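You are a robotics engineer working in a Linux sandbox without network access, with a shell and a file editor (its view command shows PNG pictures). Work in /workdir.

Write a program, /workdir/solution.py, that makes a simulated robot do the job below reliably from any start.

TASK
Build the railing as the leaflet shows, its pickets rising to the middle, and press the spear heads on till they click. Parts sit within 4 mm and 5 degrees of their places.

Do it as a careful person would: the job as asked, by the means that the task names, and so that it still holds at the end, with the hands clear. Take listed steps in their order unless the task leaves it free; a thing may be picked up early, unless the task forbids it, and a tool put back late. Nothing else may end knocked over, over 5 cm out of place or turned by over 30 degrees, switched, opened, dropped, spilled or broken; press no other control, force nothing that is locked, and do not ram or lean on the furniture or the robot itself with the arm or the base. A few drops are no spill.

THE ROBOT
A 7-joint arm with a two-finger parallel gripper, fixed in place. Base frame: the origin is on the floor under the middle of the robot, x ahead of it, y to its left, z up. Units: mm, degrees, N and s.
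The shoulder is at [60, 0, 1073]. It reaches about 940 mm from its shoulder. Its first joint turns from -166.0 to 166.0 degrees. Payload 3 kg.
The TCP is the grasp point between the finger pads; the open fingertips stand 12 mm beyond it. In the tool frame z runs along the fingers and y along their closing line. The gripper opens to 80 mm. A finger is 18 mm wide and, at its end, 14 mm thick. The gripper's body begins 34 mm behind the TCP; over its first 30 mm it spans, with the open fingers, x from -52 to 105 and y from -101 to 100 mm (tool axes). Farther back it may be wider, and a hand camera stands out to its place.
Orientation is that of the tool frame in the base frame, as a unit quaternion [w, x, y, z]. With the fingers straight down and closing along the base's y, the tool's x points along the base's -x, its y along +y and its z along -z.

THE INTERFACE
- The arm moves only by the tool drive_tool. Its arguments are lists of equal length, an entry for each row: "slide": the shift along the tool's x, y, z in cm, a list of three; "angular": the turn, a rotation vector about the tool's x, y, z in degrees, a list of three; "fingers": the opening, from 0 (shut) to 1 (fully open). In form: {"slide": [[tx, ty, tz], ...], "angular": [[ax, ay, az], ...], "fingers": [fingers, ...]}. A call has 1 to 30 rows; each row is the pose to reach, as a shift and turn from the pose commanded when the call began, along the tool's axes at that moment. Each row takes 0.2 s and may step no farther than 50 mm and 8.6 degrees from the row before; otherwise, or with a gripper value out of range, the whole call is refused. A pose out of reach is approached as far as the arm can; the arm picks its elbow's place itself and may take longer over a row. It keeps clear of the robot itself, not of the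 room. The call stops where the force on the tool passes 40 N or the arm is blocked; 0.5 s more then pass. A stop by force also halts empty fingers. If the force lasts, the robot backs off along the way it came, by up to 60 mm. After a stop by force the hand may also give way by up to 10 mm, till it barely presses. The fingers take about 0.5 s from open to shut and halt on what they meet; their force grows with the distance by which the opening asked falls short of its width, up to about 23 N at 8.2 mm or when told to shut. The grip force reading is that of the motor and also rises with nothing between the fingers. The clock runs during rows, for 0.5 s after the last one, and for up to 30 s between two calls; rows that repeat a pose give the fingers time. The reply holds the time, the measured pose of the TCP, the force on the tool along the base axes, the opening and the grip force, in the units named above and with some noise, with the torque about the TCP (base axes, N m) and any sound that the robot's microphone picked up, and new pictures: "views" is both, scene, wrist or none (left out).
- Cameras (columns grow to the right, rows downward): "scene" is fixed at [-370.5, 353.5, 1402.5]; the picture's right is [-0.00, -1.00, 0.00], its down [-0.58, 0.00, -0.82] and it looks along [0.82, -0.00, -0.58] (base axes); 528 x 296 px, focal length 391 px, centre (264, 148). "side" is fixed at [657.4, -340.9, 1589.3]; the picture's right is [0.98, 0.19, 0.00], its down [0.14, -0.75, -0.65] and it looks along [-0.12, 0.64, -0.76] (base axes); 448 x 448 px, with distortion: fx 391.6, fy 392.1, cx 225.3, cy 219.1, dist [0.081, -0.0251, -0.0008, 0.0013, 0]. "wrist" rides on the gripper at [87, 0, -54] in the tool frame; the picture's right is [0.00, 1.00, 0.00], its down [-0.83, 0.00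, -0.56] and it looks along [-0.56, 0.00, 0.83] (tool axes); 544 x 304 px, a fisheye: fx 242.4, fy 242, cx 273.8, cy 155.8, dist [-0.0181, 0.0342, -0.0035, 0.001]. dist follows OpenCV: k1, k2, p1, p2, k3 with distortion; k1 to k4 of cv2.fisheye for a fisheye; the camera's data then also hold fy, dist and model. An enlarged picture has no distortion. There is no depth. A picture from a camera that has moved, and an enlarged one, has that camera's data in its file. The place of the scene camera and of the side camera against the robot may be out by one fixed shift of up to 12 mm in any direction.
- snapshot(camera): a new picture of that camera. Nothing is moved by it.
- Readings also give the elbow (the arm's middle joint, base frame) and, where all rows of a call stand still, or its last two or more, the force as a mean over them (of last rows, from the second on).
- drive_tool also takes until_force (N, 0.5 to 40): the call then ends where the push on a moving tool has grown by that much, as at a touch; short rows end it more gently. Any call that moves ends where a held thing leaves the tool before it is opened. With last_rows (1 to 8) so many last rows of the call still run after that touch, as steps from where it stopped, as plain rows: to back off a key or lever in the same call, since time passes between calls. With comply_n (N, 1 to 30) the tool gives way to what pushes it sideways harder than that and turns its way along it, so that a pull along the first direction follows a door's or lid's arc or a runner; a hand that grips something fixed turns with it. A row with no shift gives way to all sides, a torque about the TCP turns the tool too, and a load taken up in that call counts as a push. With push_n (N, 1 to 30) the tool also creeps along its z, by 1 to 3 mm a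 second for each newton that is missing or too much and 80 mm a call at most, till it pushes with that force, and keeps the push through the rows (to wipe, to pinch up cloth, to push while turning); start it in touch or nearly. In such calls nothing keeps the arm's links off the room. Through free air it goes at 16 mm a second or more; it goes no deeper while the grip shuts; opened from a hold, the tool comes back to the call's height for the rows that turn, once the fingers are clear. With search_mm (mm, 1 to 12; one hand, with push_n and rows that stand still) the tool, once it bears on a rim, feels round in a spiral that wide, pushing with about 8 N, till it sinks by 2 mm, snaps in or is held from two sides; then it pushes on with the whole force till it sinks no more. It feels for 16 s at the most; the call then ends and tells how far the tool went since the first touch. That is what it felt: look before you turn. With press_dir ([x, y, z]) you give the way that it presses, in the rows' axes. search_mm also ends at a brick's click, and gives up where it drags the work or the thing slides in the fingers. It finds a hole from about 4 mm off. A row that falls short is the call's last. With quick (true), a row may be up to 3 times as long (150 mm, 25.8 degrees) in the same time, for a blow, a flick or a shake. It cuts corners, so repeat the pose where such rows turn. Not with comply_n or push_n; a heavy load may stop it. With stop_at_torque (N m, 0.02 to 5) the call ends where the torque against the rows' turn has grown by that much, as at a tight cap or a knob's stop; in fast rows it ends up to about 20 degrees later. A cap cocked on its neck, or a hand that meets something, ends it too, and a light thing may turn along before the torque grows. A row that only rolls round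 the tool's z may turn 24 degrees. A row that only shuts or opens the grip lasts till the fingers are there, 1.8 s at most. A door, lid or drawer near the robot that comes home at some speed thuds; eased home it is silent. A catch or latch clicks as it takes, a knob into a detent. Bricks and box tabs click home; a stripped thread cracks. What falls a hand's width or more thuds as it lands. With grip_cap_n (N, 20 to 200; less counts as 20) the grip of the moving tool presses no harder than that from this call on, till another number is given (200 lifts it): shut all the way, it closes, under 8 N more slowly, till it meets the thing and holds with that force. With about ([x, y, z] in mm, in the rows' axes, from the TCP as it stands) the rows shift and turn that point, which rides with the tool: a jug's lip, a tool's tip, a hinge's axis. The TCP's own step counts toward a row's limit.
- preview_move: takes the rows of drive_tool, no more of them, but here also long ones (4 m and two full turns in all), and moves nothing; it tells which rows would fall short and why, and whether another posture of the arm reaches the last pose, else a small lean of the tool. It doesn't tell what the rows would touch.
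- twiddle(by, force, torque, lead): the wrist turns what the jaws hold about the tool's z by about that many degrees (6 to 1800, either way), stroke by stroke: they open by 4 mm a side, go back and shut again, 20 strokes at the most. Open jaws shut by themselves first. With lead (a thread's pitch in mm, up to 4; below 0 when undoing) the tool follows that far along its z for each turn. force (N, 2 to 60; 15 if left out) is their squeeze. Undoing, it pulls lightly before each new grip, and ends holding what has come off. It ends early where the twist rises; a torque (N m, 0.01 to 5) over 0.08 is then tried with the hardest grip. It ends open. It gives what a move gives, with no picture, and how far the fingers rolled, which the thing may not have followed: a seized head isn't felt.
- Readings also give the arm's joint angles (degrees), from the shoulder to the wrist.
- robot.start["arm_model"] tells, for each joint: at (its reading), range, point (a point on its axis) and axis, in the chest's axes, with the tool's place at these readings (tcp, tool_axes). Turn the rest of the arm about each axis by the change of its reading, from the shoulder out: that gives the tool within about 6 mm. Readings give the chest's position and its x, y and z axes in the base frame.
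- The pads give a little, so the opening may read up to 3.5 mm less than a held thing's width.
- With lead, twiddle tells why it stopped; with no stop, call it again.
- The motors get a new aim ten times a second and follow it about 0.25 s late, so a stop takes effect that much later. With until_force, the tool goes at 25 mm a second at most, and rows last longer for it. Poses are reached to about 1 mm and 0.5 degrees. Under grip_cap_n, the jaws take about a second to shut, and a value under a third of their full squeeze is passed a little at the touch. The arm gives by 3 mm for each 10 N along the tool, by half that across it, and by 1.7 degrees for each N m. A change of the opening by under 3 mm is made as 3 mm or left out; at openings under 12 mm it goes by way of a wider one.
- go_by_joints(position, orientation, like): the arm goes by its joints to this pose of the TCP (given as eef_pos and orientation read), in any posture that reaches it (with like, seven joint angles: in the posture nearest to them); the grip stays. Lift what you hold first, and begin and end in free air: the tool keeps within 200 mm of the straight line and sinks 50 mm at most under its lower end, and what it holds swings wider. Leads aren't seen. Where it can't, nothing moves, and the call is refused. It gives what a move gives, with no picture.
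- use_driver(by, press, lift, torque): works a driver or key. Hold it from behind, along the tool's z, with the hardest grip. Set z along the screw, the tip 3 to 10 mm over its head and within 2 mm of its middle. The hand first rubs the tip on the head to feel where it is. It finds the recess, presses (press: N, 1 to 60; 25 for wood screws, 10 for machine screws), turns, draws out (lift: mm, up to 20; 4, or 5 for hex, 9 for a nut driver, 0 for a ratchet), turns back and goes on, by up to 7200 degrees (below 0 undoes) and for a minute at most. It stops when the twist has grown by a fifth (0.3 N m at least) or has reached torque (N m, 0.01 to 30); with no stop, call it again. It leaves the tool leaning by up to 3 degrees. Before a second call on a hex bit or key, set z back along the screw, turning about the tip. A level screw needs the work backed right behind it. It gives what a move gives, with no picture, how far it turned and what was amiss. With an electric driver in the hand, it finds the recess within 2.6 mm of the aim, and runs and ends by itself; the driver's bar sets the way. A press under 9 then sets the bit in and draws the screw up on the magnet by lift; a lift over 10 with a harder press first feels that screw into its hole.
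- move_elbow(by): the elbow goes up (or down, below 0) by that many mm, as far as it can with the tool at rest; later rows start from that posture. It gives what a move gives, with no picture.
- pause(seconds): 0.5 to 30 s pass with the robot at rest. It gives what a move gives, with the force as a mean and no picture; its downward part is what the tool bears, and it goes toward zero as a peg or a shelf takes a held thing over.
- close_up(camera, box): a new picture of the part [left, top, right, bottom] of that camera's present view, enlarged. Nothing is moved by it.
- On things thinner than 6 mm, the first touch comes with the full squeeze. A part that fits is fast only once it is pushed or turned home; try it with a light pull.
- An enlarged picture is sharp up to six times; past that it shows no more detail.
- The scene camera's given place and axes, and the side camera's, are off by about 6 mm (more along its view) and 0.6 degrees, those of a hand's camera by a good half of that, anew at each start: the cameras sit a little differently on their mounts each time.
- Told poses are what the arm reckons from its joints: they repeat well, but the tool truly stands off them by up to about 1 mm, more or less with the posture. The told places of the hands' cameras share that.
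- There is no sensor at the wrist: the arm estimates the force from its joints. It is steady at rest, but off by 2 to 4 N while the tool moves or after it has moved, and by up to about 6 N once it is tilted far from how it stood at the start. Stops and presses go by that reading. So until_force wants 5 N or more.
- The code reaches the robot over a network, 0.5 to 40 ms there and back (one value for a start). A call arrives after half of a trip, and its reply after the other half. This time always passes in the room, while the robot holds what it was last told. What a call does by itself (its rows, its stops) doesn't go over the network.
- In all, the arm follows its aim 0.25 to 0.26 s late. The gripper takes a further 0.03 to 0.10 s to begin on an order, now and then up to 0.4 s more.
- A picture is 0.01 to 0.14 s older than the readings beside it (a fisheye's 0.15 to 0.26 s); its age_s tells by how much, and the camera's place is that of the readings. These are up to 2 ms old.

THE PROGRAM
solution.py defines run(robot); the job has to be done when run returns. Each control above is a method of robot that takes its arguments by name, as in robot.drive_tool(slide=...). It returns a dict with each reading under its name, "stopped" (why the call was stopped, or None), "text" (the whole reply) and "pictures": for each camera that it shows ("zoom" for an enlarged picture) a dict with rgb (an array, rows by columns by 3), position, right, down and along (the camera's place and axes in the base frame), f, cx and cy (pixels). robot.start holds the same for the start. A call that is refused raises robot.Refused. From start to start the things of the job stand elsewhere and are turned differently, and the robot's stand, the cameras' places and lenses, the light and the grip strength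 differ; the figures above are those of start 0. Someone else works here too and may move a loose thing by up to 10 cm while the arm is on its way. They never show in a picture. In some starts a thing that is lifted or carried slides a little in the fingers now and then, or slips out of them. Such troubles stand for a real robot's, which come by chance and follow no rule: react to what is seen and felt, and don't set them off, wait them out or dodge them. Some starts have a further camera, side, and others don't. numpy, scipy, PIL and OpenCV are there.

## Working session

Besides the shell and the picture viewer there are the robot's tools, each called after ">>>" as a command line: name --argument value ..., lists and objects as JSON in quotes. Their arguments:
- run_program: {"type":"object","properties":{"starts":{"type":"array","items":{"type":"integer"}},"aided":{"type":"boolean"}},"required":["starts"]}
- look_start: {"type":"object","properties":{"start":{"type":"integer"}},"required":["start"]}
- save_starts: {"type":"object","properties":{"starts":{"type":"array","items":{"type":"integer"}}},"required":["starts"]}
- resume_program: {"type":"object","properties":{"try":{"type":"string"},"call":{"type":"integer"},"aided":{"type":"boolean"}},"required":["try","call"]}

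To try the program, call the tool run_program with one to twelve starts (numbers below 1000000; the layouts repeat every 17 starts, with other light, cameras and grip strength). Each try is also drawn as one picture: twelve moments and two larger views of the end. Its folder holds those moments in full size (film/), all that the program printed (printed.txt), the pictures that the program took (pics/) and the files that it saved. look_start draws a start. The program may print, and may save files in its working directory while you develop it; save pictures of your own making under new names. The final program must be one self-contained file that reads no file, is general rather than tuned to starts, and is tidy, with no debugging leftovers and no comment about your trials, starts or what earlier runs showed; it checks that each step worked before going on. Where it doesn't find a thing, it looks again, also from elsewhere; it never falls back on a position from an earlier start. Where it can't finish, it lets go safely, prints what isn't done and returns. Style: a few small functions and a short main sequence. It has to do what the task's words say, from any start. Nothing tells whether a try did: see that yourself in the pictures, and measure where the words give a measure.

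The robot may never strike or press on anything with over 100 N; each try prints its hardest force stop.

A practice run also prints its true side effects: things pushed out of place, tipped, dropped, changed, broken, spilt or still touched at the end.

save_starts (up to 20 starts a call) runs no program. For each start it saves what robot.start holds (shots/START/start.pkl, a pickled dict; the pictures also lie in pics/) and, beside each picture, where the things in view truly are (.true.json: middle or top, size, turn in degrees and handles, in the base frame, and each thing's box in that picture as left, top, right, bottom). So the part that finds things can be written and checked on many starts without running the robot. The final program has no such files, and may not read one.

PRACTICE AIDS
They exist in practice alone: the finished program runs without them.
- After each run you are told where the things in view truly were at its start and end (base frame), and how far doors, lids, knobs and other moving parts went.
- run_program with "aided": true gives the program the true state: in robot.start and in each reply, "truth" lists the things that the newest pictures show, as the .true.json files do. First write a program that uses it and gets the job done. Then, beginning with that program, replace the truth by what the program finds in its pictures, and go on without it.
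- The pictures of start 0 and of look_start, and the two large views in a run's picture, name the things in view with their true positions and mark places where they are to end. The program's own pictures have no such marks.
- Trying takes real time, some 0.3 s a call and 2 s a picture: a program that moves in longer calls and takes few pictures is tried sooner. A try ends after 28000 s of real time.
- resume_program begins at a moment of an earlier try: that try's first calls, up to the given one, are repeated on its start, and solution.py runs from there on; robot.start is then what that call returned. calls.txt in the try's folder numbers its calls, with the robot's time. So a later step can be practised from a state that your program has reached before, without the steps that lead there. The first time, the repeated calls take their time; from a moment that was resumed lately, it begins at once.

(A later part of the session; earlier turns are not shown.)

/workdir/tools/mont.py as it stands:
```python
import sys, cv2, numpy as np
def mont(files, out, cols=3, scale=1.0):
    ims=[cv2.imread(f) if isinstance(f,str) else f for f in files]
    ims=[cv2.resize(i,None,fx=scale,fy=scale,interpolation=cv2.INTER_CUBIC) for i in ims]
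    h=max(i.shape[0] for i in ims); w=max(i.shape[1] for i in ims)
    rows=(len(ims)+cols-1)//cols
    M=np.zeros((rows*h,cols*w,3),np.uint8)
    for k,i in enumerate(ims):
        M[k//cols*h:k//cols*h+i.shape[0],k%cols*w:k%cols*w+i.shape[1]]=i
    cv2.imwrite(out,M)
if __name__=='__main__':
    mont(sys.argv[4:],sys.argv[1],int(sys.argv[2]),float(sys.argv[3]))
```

View /workdir/tmp/a.png

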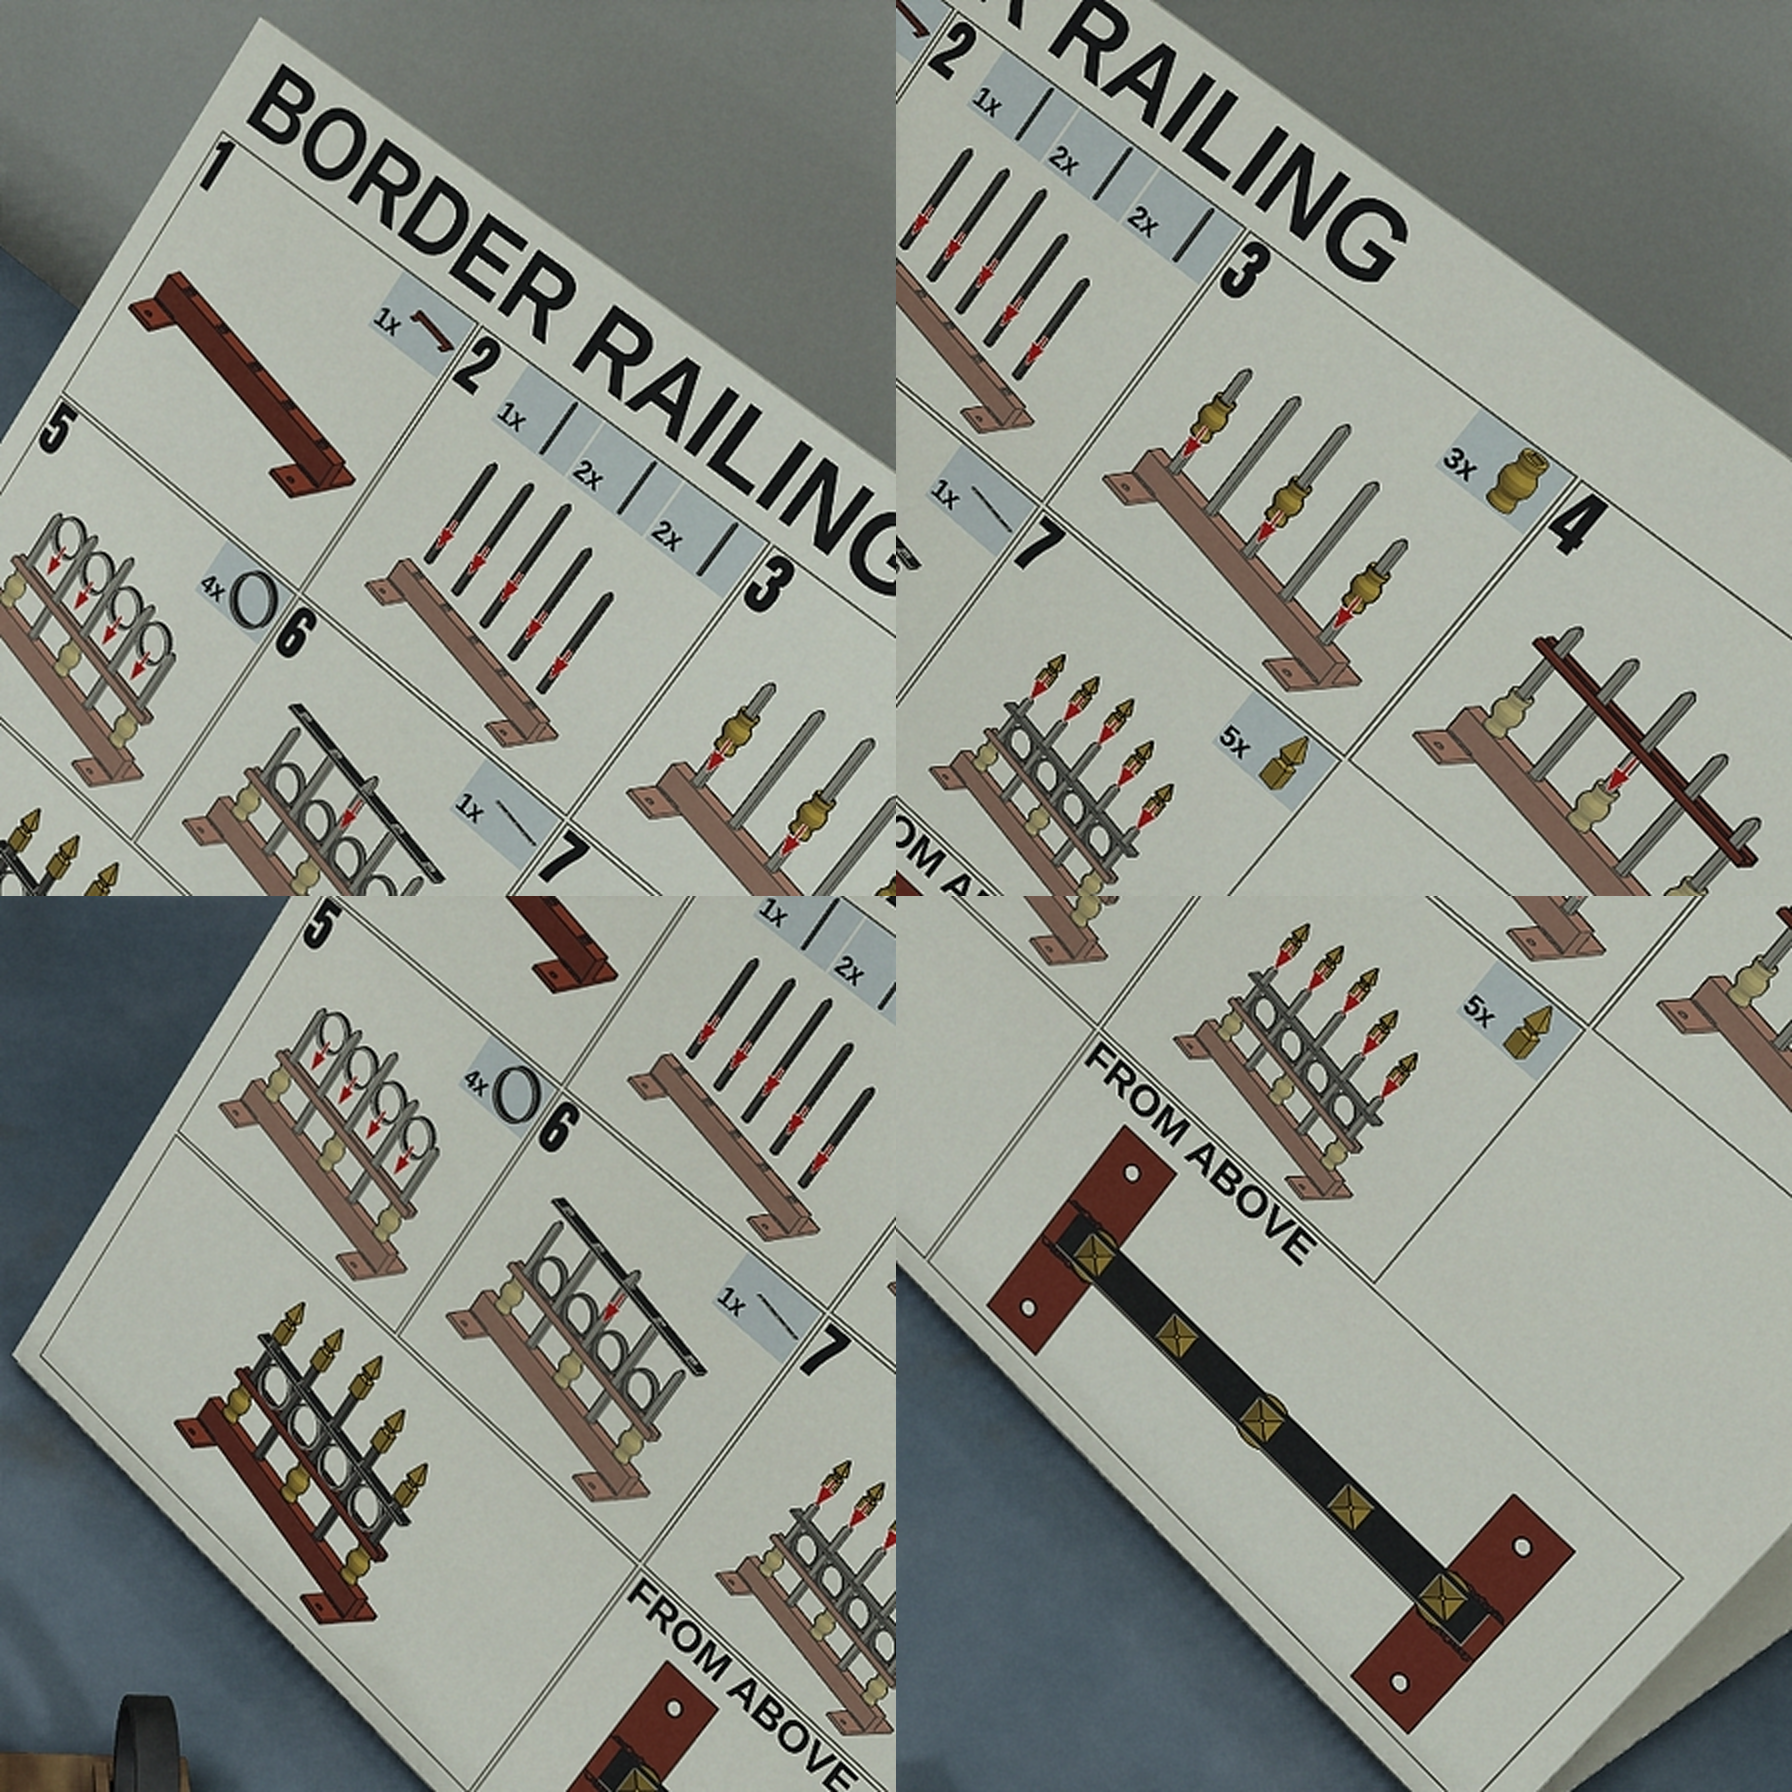

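View /workdir/tmp/b.png

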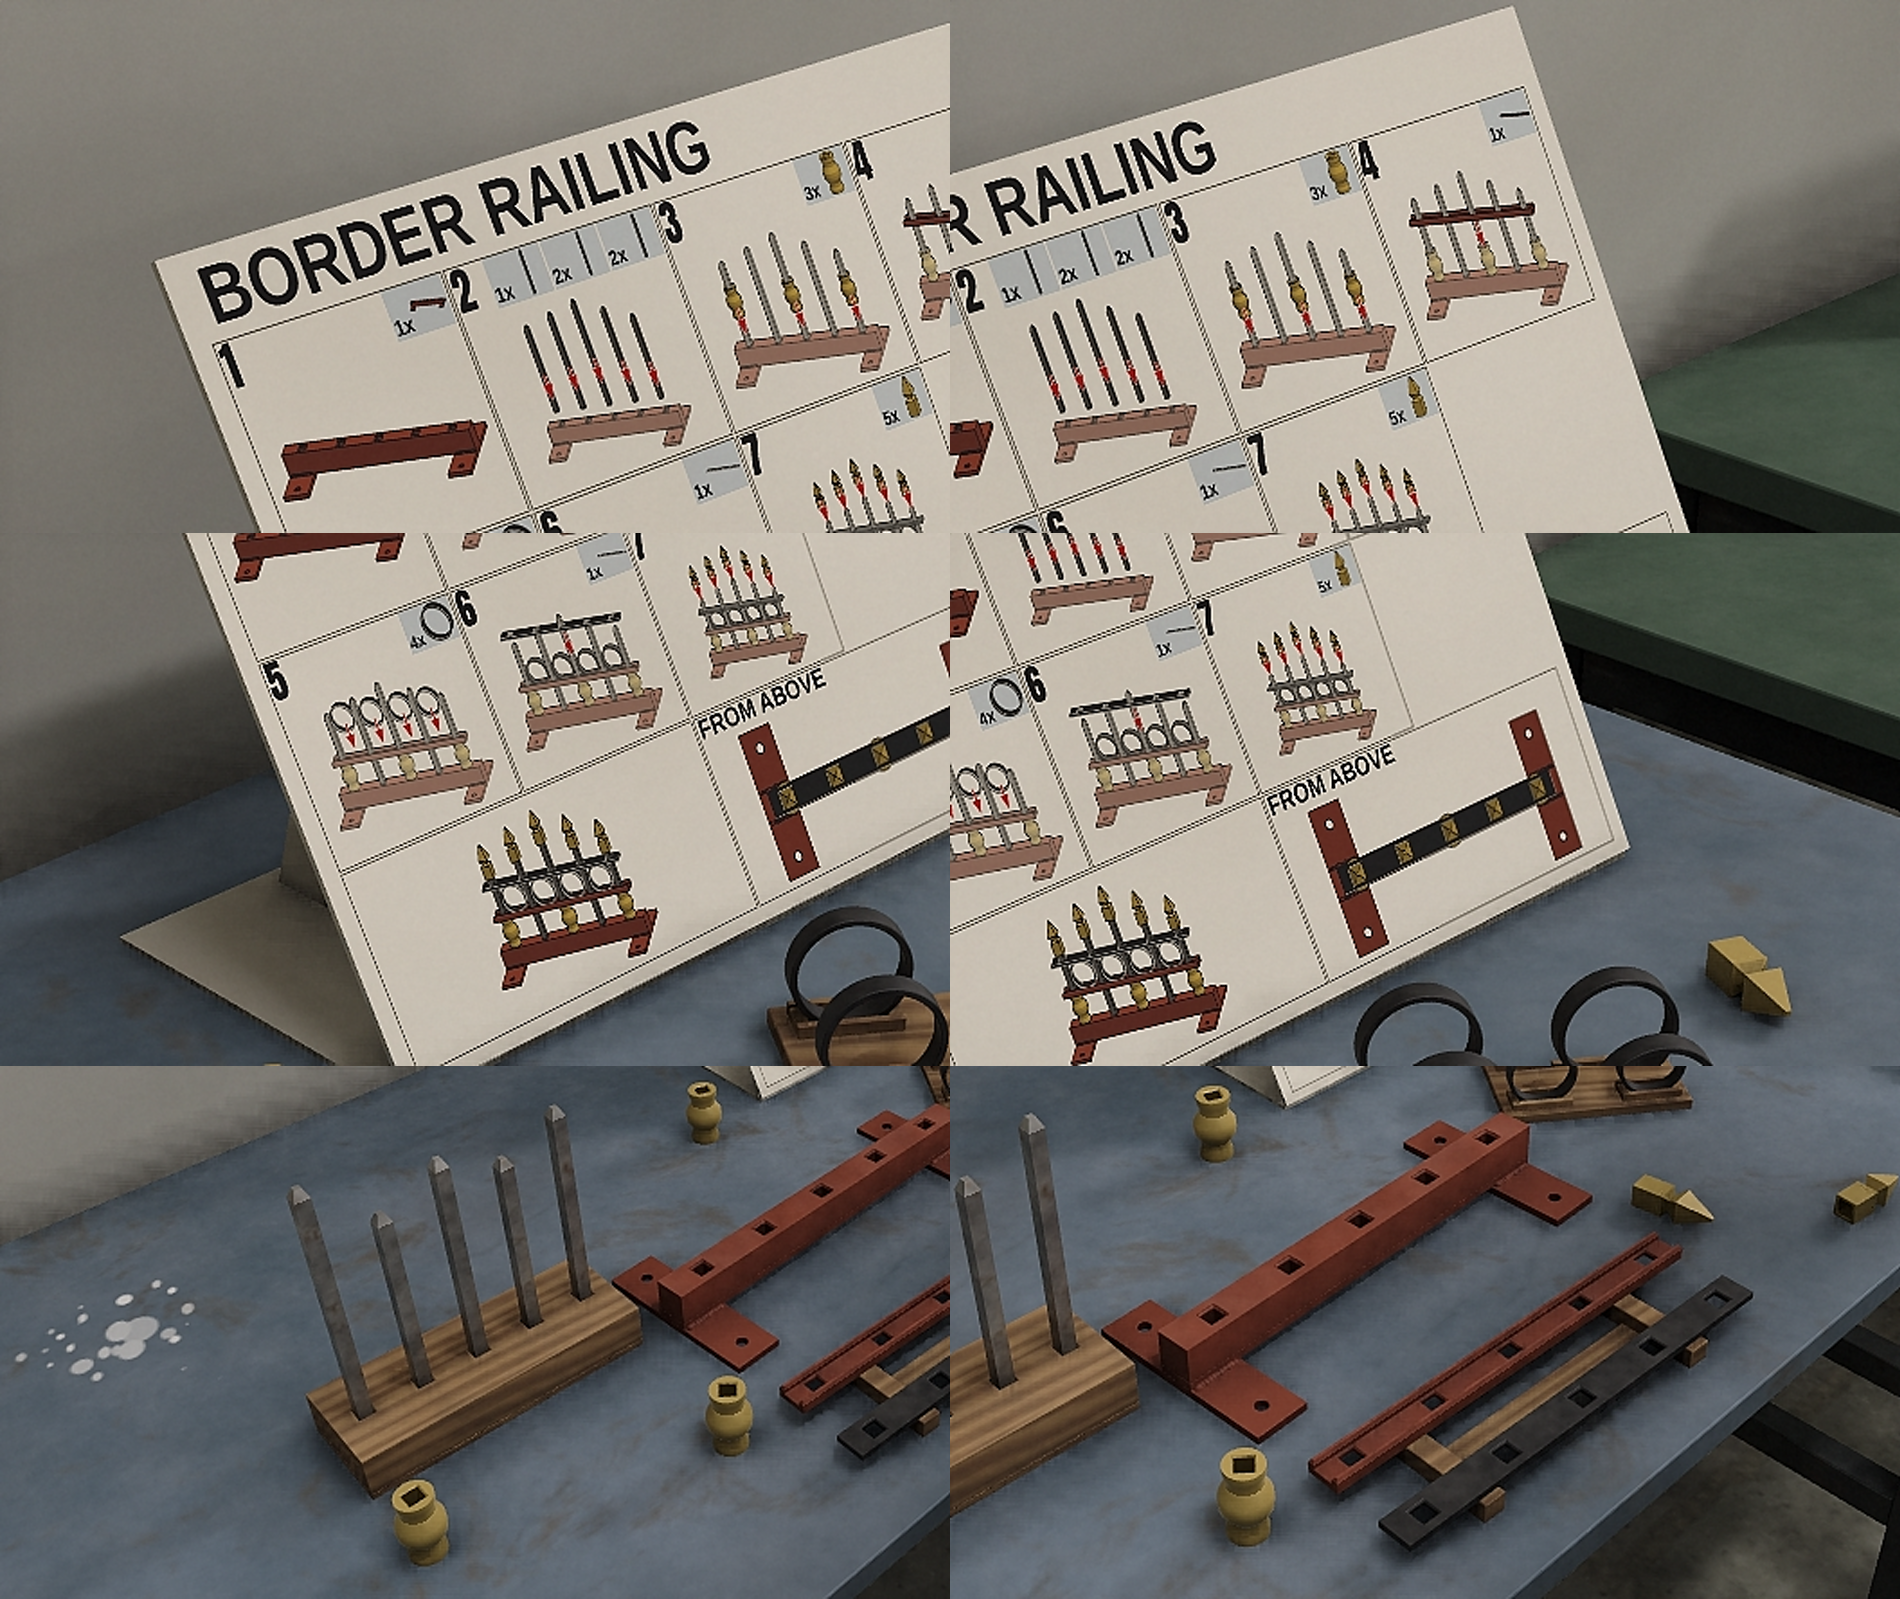

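View /workdir/tmp/c.png

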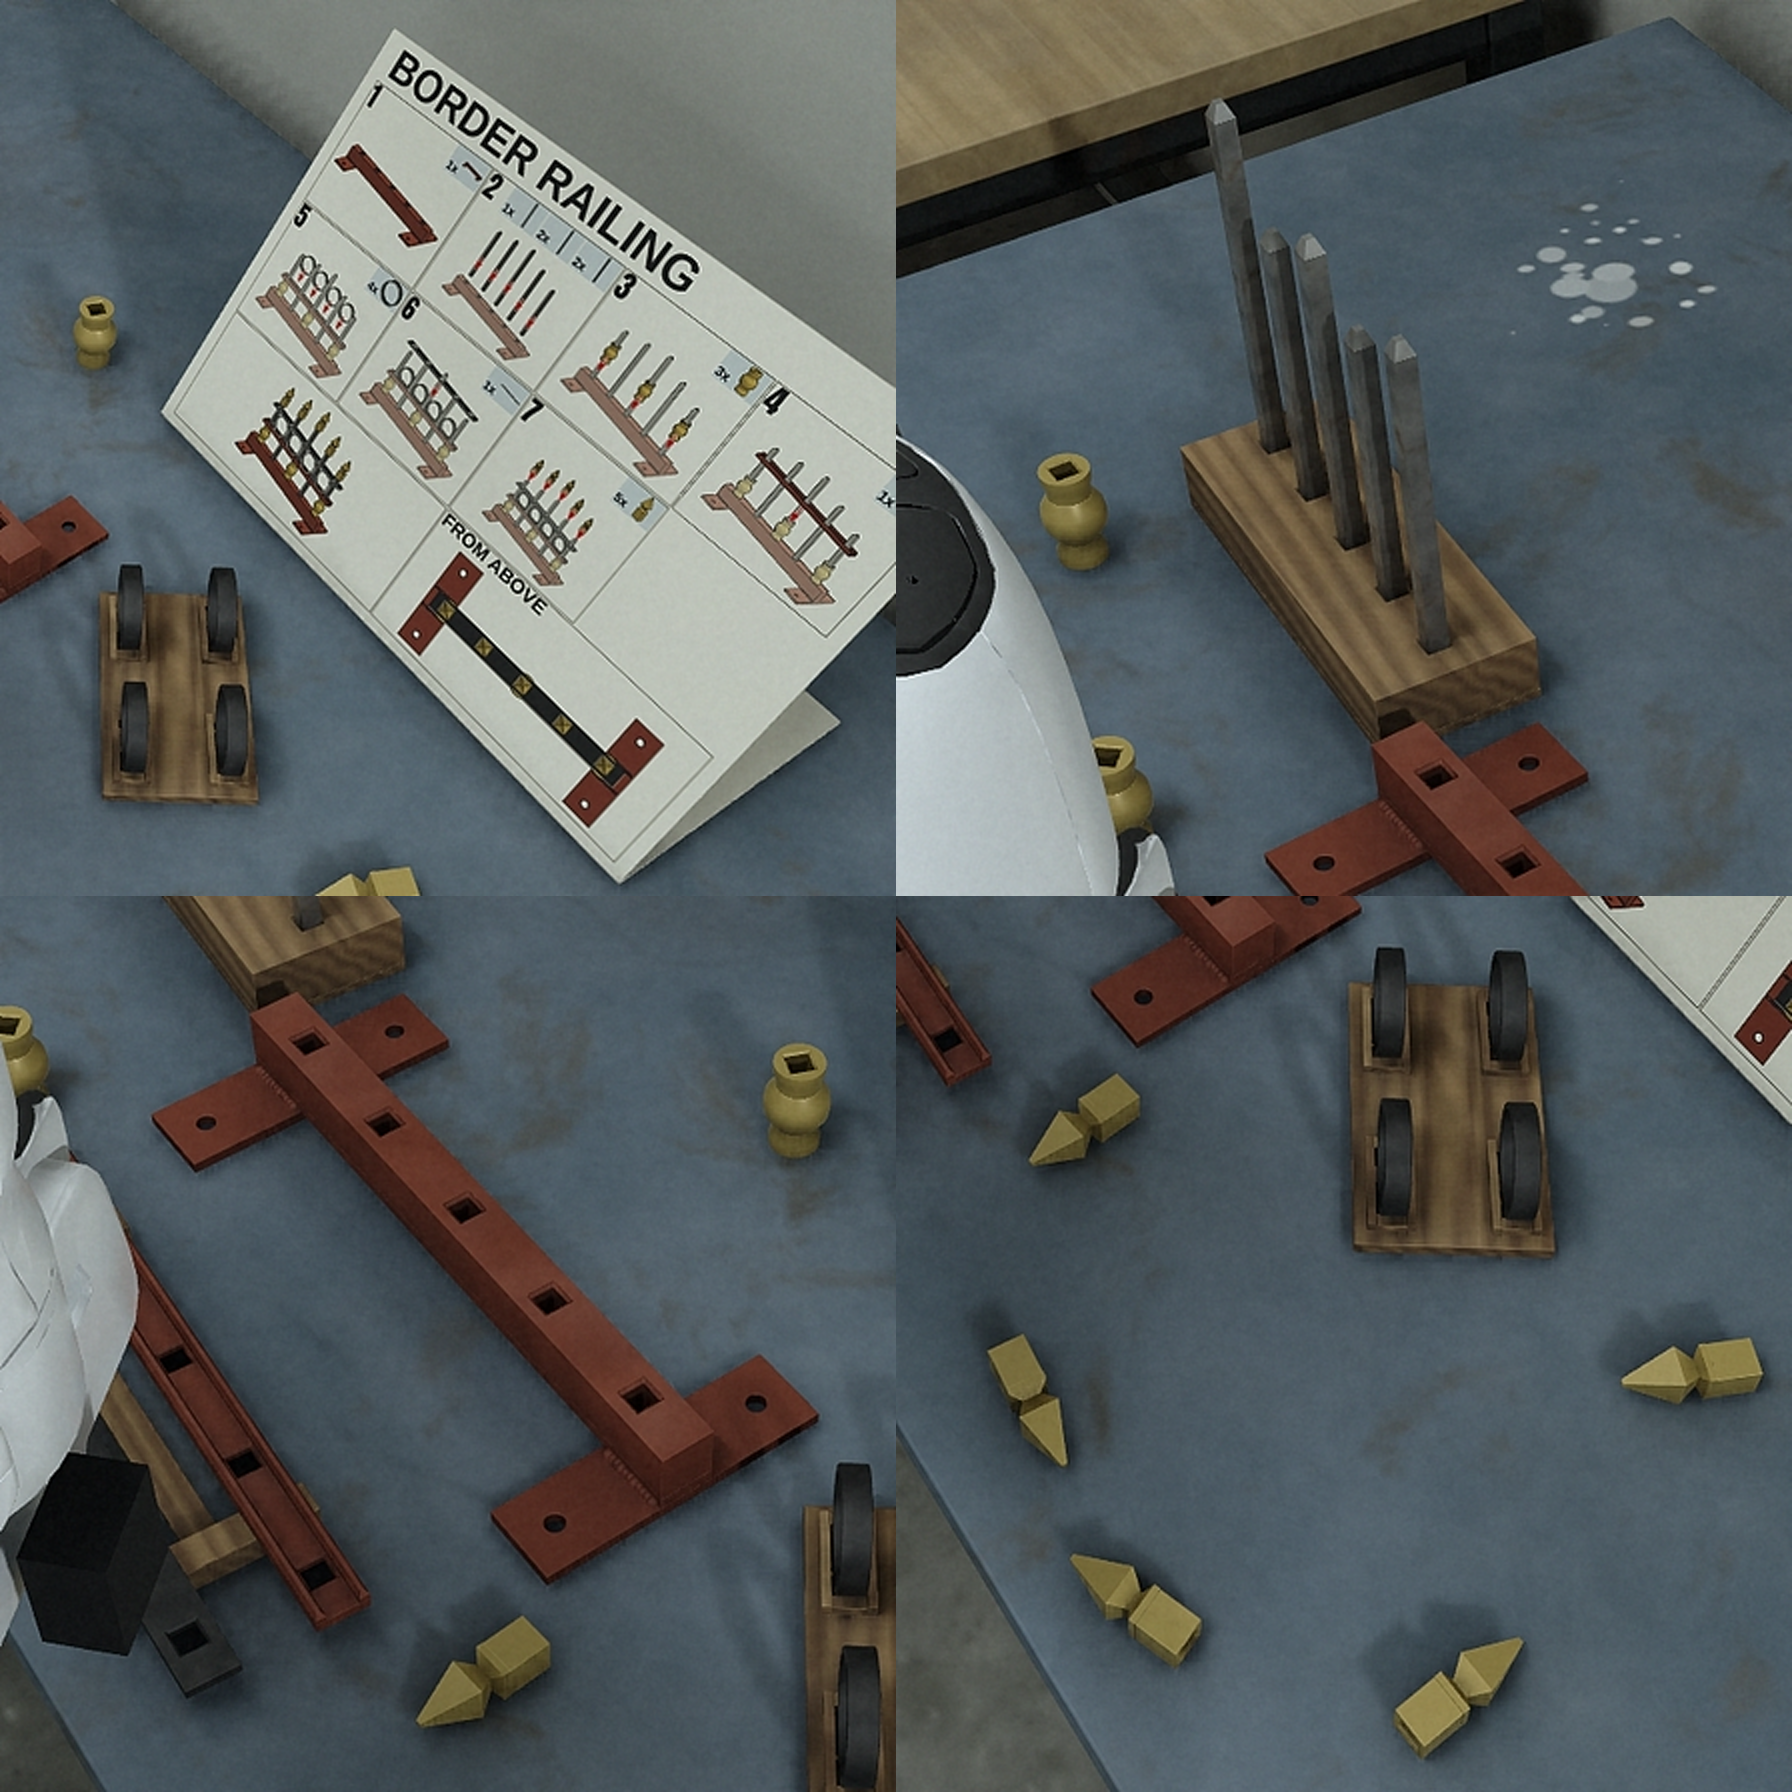

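View /workdir/runs/002_start0/film.png

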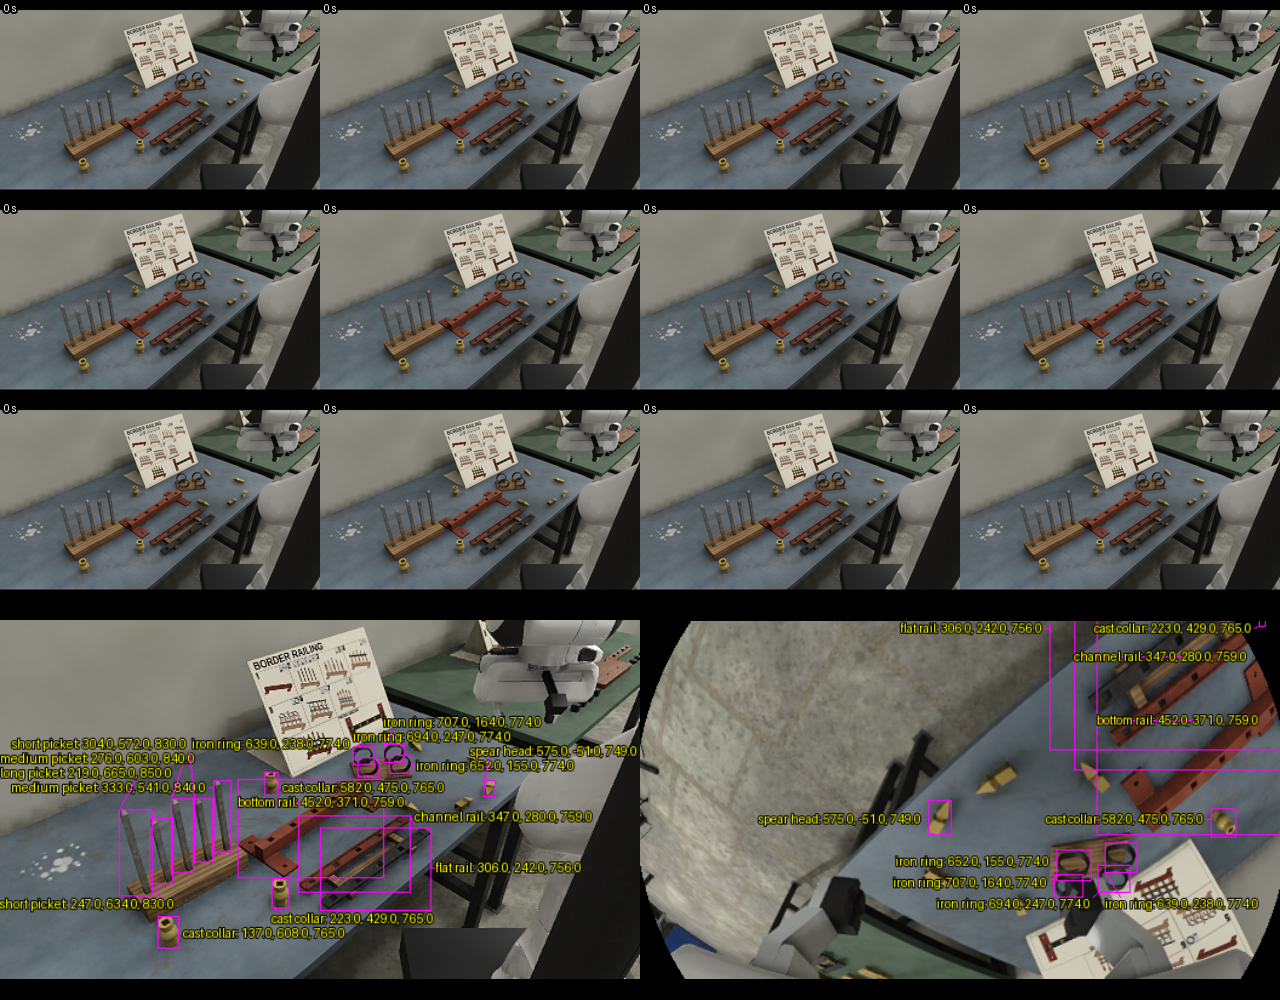

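```bash
cd /workdir; python3 tools/mont.py tmp/a.png 3 1.25 $(for i in 1 2 3 4 5 6 7 8 9 10 11 12 13 14 15; do echo shots/$i/pics/000_scene.png; done); python3 tools/mont.py tmp/b.png 4 1.1 $(for i in 1 2 3 4 5 6 7 8 9 10 11 12 13 14 15 16; do echo shots/$i/pics/000_side.png; done); python3 tools/mont.py tmp/c.png 3 1.2 $(for i in 1 2 3 4 5 6 7 8 9 10 11 12 13 14 15; do echo shots/$i/pics/000_wrist.png; done)
python3 - <<'E'
import pickle,json,numpy as np
for i in range(17):
    s=pickle.load(open(f'shots/{i}/start.pkl','rb'))
    print(i,s['eef_pos'],s['orientation'],s['chest position'],s['arm_model']['point'][0],s['joint angles'])
    for k,v in s['pictures'].items(): print('    ',k,v['rgb'].shape,v['position'],v['along'],v['f'],v.get('model'))
    T={}
    for c in ['scene','wrist','side']:
        for t in json.load(open(f'shots/{i}/pics/000_{c}.true.json'))['things']:
            T[(t['name'],tuple(t['centre']))]=t
    print('    ',[(k[0][:6],T[k]['centre'],T[k]['yaw']) for k in sorted(T) if k[0] in('bottom rail','long picket','flat rail')], sorted(set((k[0],tuple(T[k]['size'])) for k in T))==sorted(set((k[0],tuple(T0[k]['size'])) for k in T0)) if i else '')
    if i==0: T0=T
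E
```

```text
0 [425.2, -20.2, 1014.1] [0.0, 0.0, 1.0, 0.0] [-0.1, -0.1, 1073.0] [60.0, 0.0, 0.0] [-1.9, -28.2, -1.3, 155.9, -0.8, 52.3, -2.5]
     scene (296, 528, 3) [-370.5  353.5 1402.5] [ 0.8168 -0.0009 -0.577 ] 391.4 None
     wrist (304, 544, 3) [ 337.7  -20.9 1067.7] [ 0.563   0.001  -0.8265] 242.4 fisheye
     side (448, 448, 3) [ 657.4 -340.9 1589.3] [-0.1241  0.6391 -0.759 ] 391.6 radial
     [('bottom', [452.0, 371.0, 759.0], -43.0), ('flat r', [306.0, 242.0, 756.0], -47.0), ('long p', [219.0, 665.0, 850.0], -47.0)] 
1 [144.1, 491.0, 1083.9] [0.0, 0.0, 1.0, 0.0] [0.2, 0.1, 1073.1] [60.0, 0.0, 0.0] [79.4, -8.9, 0.8, 126.9, 0.1, 62.1, 80.1]
     scene (296, 528, 3) [ 551.4 -644.  2256. ] [ 0.0411  0.5921 -0.8048] 406.6 None
     wrist (304, 544, 3) [  58.3  492.1 1137.7] [ 5.616e-01 -5.000e-04 -8.274e-01] 242.4 fisheye
     side (448, 448, 3) [ 551.9 -238.1 1615. ] [ 0.0355  0.6222 -0.782 ] 335.6 radial
     [('bottom', [536.0, 469.0, 759.0], -40.0), ('flat r', [358.0, 352.0, 756.0], -48.0), ('long p', [250.0, 777.0, 850.0], -36.0)] True
2 [132.8, 437.3, 1053.7] [0.0, 0.0, 1.0, 0.0] [0.1, -0.1, 1073.1] [60.0, 0.0, 0.0] [79.1, -16.8, 1.4, 139.5, 0.5, 57.2, 80.2]
     scene (296, 528, 3) [ 617.8 -139.2 1672. ] [-0.0697  0.5941 -0.8013] 290.4 None
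     wrist (304, 544, 3) [  45.9  438.2 1107.4] [ 5.611e-01  5.000e-04 -8.278e-01] 242.4 fisheye
     side (448, 448, 3) [ 746.3 -621.8 2231.4] [-0.1193  0.6257 -0.7709] 604.6 radial
     [('bottom', [544.0, 551.0, 759.0], 45.0), ('flat r', [364.0, 362.0, 756.0], -41.0), ('long p', [231.0, 750.0, 850.0], -53.0)] True
3 [403.4, 237.9, 1046.6] [0.0, 0.0, 1.0, -0.001] [-0.0, 0.1, 1073.0] [60.0, 0.0, 0.0] [33.6, -20.9, 1.1, 144.5, 0.4, 56.4, 34.4]
     scene (296, 528, 3) [-694.4  911.2 1561.2] [ 0.7637 -0.356  -0.5386] 406.6 None
     wrist (304, 544, 3) [ 317.4  237.7 1100.1] [ 5.612e-01 -4.000e-04 -8.277e-01] 242.4 fisheye
     side (448, 448, 3) [ 885.3 -209.5 1392. ] [-0.477   0.6869 -0.5483] 403.4 radial
     [('bottom', [398.0, 490.0, 759.0], -41.0), ('flat r', [258.0, 387.0, 756.0], -43.0), ('long p', [155.0, 772.0, 850.0], -43.0)] True
4 [454.3, 170.6, 1026.2] [0.001, 0.0, 1.0, 0.001] [0.0, 0.2, 1072.8] [60.0, 0.0, 0.0] [23.2, -17.2, 0.2, 144.4, 0.1, 52.7, 23.3]
     scene (296, 528, 3) [-178.7  514.2 1631.9] [ 0.6115 -0.0581 -0.7891] 338.2 None
     wrist (304, 544, 3) [ 367.8  171.3 1079.6] [ 5.637e-01  4.000e-04 -8.260e-01] 242.4 fisheye
     side (448, 448, 3) [-670.8  581.1 2193.9] [ 0.6382 -0.085  -0.7651] 604.6 radial
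     [('bottom', [385.0, 489.0, 759.0], -41.0), ('flat r', [251.0, 346.0, 756.0], -40.0), ('long p', [128.0, 758.0, 850.0], -24.0)] True
5 [38.9, 503.9, 1104.1] [0.001, 0.0, 1.0, 0.0] [0.0, 0.1, 1073.1] [60.0, 0.0, 0.0] [54.6, -10.9, 35.8, 123.5, 6.9, 65.5, 87.0]
     scene (296, 528, 3) [ 722.3 -384.1 1407.8] [-0.1508  0.8062 -0.5721] 320.0 None
     wrist (304, 544, 3) [ -47.1  504.2 1157.8] [ 5.630e-01 -7.000e-04 -8.264e-01] 242.4 fisheye
     side (448, 448, 3) [  878.6 -1014.2  1783.2] [-0.1933  0.8275 -0.5272] 604.6 radial
     [('bottom', [534.0, 480.0, 759.0], 150.0), ('flat r', [421.0, 302.0, 756.0], -42.0), ('long p', [262.0, 756.0, 850.0], -45.0)] True
6 [90.2, 363.6, 1067.3] [0.0, 0.0, 1.0, 0.0] [-0.0, -0.1, 1072.9] [60.0, 0.0, 0.0] [75.1, -33.0, 9.5, 150.8, 5.8, 61.9, 80.4]
     scene (296, 528, 3) [ 498.4 -259.7 1616.1] [-0.0857  0.6356 -0.7673] 269.2 None
     wrist (304, 544, 3) [   4.2  363.  1120.9] [ 5.616e-01 -1.000e-04 -8.275e-01] 242.4 fisheye
     side (448, 448, 3) [ 550.8 -696.7 2226.5] [-0.0859  0.621  -0.7791] 604.6 radial
     [('bottom', [466.0, 570.0, 759.0], 47.0), ('flat r', [330.0, 317.0, 756.0], -51.0), ('long p', [324.0, 828.0, 850.0], -68.0)] True
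7 [188.2, 433.9, 1054.2] [0.001, -0.002, 1.0, 0.001] [-0.2, -0.1, 1073.0] [60.0, 0.0, 0.0] [73.1, -15.2, 0.4, 138.0, 0.0, 57.1, 73.3]
     scene (296, 528, 3) [ 325.7 -727.5 1610.9] [ 0.1285  0.8349 -0.5353] 406.6 None
     wrist (304, 544, 3) [ 102.8  433.6 1107.5] [ 0.5638  0.0025 -0.8259] 242.4 fisheye
     side (448, 448, 3) [  273.3 -1494.3  2079.1] [ 0.0957  0.8465 -0.5237] 604.6 radial
     [('bottom', [518.0, 454.0, 759.0], 138.0), ('flat r', [283.0, 277.0, 756.0], -41.0), ('long p', [272.0, 790.0, 850.0], -81.0)] True
8 [7.3, 414.1, 1031.8] [0.0, 0.0, 1.0, 0.0] [-0.1, 0.1, 1072.9] [60.0, 0.0, 0.0] [57.1, -25.3, 38.8, 145.3, 18.7, 56.4, 82.5]
     scene (296, 528, 3) [ 470.7 -344.2 1615.6] [-0.0498  0.729  -0.6827] 331.2 None
     wrist (304, 544, 3) [ -79.1  413.5 1085.3] [ 5.631e-01  4.000e-04 -8.263e-01] 242.4 fisheye
     side (448, 448, 3) [1032.2 -709.2 2124. ] [-0.3567  0.642  -0.6787] 604.6 radial
     [('bottom', [386.0, 490.0, 759.0], -49.0), ('flat r', [196.0, 422.0, 756.0], -46.0), ('long p', [199.0, 868.0, 850.0], -45.0)] True
9 [389.1, 290.1, 1020.3] [0.0, 0.0, 1.0, 0.0] [0.1, 0.1, 1073.0] [60.0, 0.0, 0.0] [40.8, -15.1, 0.6, 143.2, 0.2, 51.8, 41.2]
     scene (296, 528, 3) [ 253.4 -510.9 1488.2] [ 0.4145  0.6156 -0.6702] 280.0 None
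     wrist (304, 544, 3) [ 301.9  290.1 1073.7] [ 5.622e-01  3.000e-04 -8.270e-01] 242.4 fisheye
     side (448, 448, 3) [ 633.   931.7 1487.6] [-0.1374 -0.6949 -0.7058] 467.2 radial
     [('bottom', [583.0, 164.0, 759.0], -88.0), ('flat r', [405.0, 211.0, 756.0], -93.0), ('long p', [630.0, 643.0, 850.0], -111.0)] True
10 [372.0, -167.4, 1075.2] [-0.001, -0.001, 1.0, 0.001] [-0.2, -0.0, 1073.0] [60.0, 0.0, 0.0] [-27.2, -35.1, -0.9, 151.5, -0.6, 63.7, -27.8]
     scene (296, 528, 3) [   5.5  805.3 1899.4] [ 0.4588 -0.4823 -0.7463] 406.6 None
     wrist (304, 544, 3) [ 285.1 -166.7 1128.8] [ 0.5612  0.0027 -0.8276] 242.4 fisheye
     side (448, 448, 3) [ 817.7 -662.1 1590.8] [-0.2179  0.598  -0.7713] 374.3 radial
     [('bottom', [731.0, 43.0, 759.0], 95.0), ('flat r', [476.0, 150.0, 756.0], -92.0), ('long p', [740.0, 461.0, 850.0], -77.0)] True
11 [398.6, 130.0, 1055.7] [0.0, 0.0, 1.0, 0.0] [0.1, -0.1, 1073.0] [60.0, 0.0, 0.0] [19.8, -32.2, 1.1, 152.4, 0.7, 59.9, 20.4]
     scene (296, 528, 3) [-247.3  579.2 1419.7] [ 0.7668 -0.1498 -0.6242] 336.0 None
     wrist (304, 544, 3) [ 311.7  130.5 1109.2] [ 0.5616 -0.0013 -0.8275] 242.4 fisheye
     side (448, 448, 3) [ 647.1 -176.2 1658.5] [-0.0472  0.6034 -0.7961] 361.8 radial
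     [('bottom', [558.0, 582.0, 759.0], -137.0), ('flat r', [426.0, 336.0, 756.0], -47.0), ('long p', [293.0, 745.0, 850.0], -58.0)] True
12 [446.7, 230.0, 1048.8] [0.001, 0.001, 1.0, 0.0] [0.1, 0.0, 1072.9] [60.0, 0.0, 0.0] [29.7, -15.3, 1.1, 138.9, 0.3, 56.3, 30.6]
     scene (296, 528, 3) [-404.1  468.4 1883.3] [ 0.6301 -0.0124 -0.7764] 406.6 None
     wrist (304, 544, 3) [ 359.9  231.1 1102.3] [ 5.630e-01 -5.000e-04 -8.264e-01] 242.4 fisheye
     side (448, 448, 3) [  24.   967.5 2007.9] [ 0.2605 -0.4246 -0.8671] 604.6 radial
     [('bottom', [527.0, 486.0, 759.0], -45.0), ('flat r', [435.0, 290.0, 756.0], -25.0), ('long p', [283.0, 768.0, 850.0], -61.0)] True
13 [128.9, 389.5, 1033.6] [0.0, 0.0, 1.0, 0.0] [0.1, -0.0, 1073.0] [60.0, 0.0, 0.0] [78.2, -24.1, 1.7, 149.4, 0.8, 54.7, 79.3]
     scene (296, 528, 3) [ 846.2 -259.3 1627.7] [-0.3242  0.5891 -0.7402] 287.9 None
     wrist (304, 544, 3) [  41.6  389.3 1087.3] [ 0.5624  0.0009 -0.8268] 242.4 fisheye
     side (448, 448, 3) [ 665.5 -782.4 2255.6] [-0.1079  0.647  -0.7549] 603.1 radial
     [('bottom', [531.0, 533.0, 759.0], -119.0), ('flat r', [303.0, 288.0, 756.0], -44.0), ('long p', [342.0, 798.0, 850.0], -77.0)] True
14 [348.9, 337.1, 1102.2] [0.0, 0.0, 1.0, 0.0] [0.1, -0.0, 1073.0] [60.0, 0.0, 0.0] [49.4, -19.3, 0.0, 134.6, 0.0, 64.7, 49.4]
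     scene (296, 528, 3) [-266.3  407.5 1551.6] [ 0.6169  0.0772 -0.7833] 330.8 None
     wrist (304, 544, 3) [ 261.5  337.2 1155.8] [ 5.623e-01  2.000e-04 -8.269e-01] 242.4 fisheye
     side (448, 448, 3) [ 898.7 -774.  2051.4] [-0.2784  0.6669 -0.6912] 604.6 radial
     [('bottom', [436.0, 618.0, 759.0], 41.0), ('flat r', [300.0, 369.0, 756.0], -37.0), ('long p', [79.0, 674.0, 850.0], -58.0)] True
15 [434.8, 3.8, 1023.0] [0.0, 0.001, 1.0, 0.0] [0.1, 0.1, 1072.9] [60.0, 0.0, 0.0] [0.3, -27.2, 0.2, 153.6, 0.1, 53.6, 0.5]
     scene (296, 528, 3) [ 281.1 -585.5 1546.4] [ 0.4208  0.5112 -0.7494] 265.1 None
     wrist (304, 544, 3) [ 347.6    4.5 1076.7] [ 5.622e-01  1.000e-04 -8.271e-01] 242.4 fisheye
     side (448, 448, 3) [ 245.8  559.5 1546.6] [ 0.4523 -0.5002 -0.7384] 426.2 radial
     [('bottom', [640.0, 0.0, 759.0], -90.0), ('flat r', [420.0, 55.0, 756.0], -91.0), ('long p', [667.0, 426.0, 850.0], -95.0)] True
16 [382.5, -41.7, 1057.9] [0.0, 0.001, 1.0, 0.0] [-0.2, -0.1, 1073.0] [60.0, 0.0, 0.0] [0.7, -40.8, -7.6, 157.6, -5.6, 63.1, -2.5]
     scene (296, 528, 3) [ 356.9 -667.1 1639.1] [ 0.3149  0.5584 -0.7675] 256.8 None
     wrist (304, 544, 3) [ 296.4  -41.7 1111.3] [ 5.634e-01  5.000e-04 -8.263e-01] 242.4 fisheye
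     side (448, 448, 3) [ 880.1  997.6 1880.2] [-0.2043 -0.6079 -0.7673] 547.7 radial
     [('bottom', [649.0, 69.0, 759.0], -104.0), ('flat r', [440.0, 79.0, 756.0], -86.0), ('long p', [702.0, 453.0, 850.0], -71.0)] True
```

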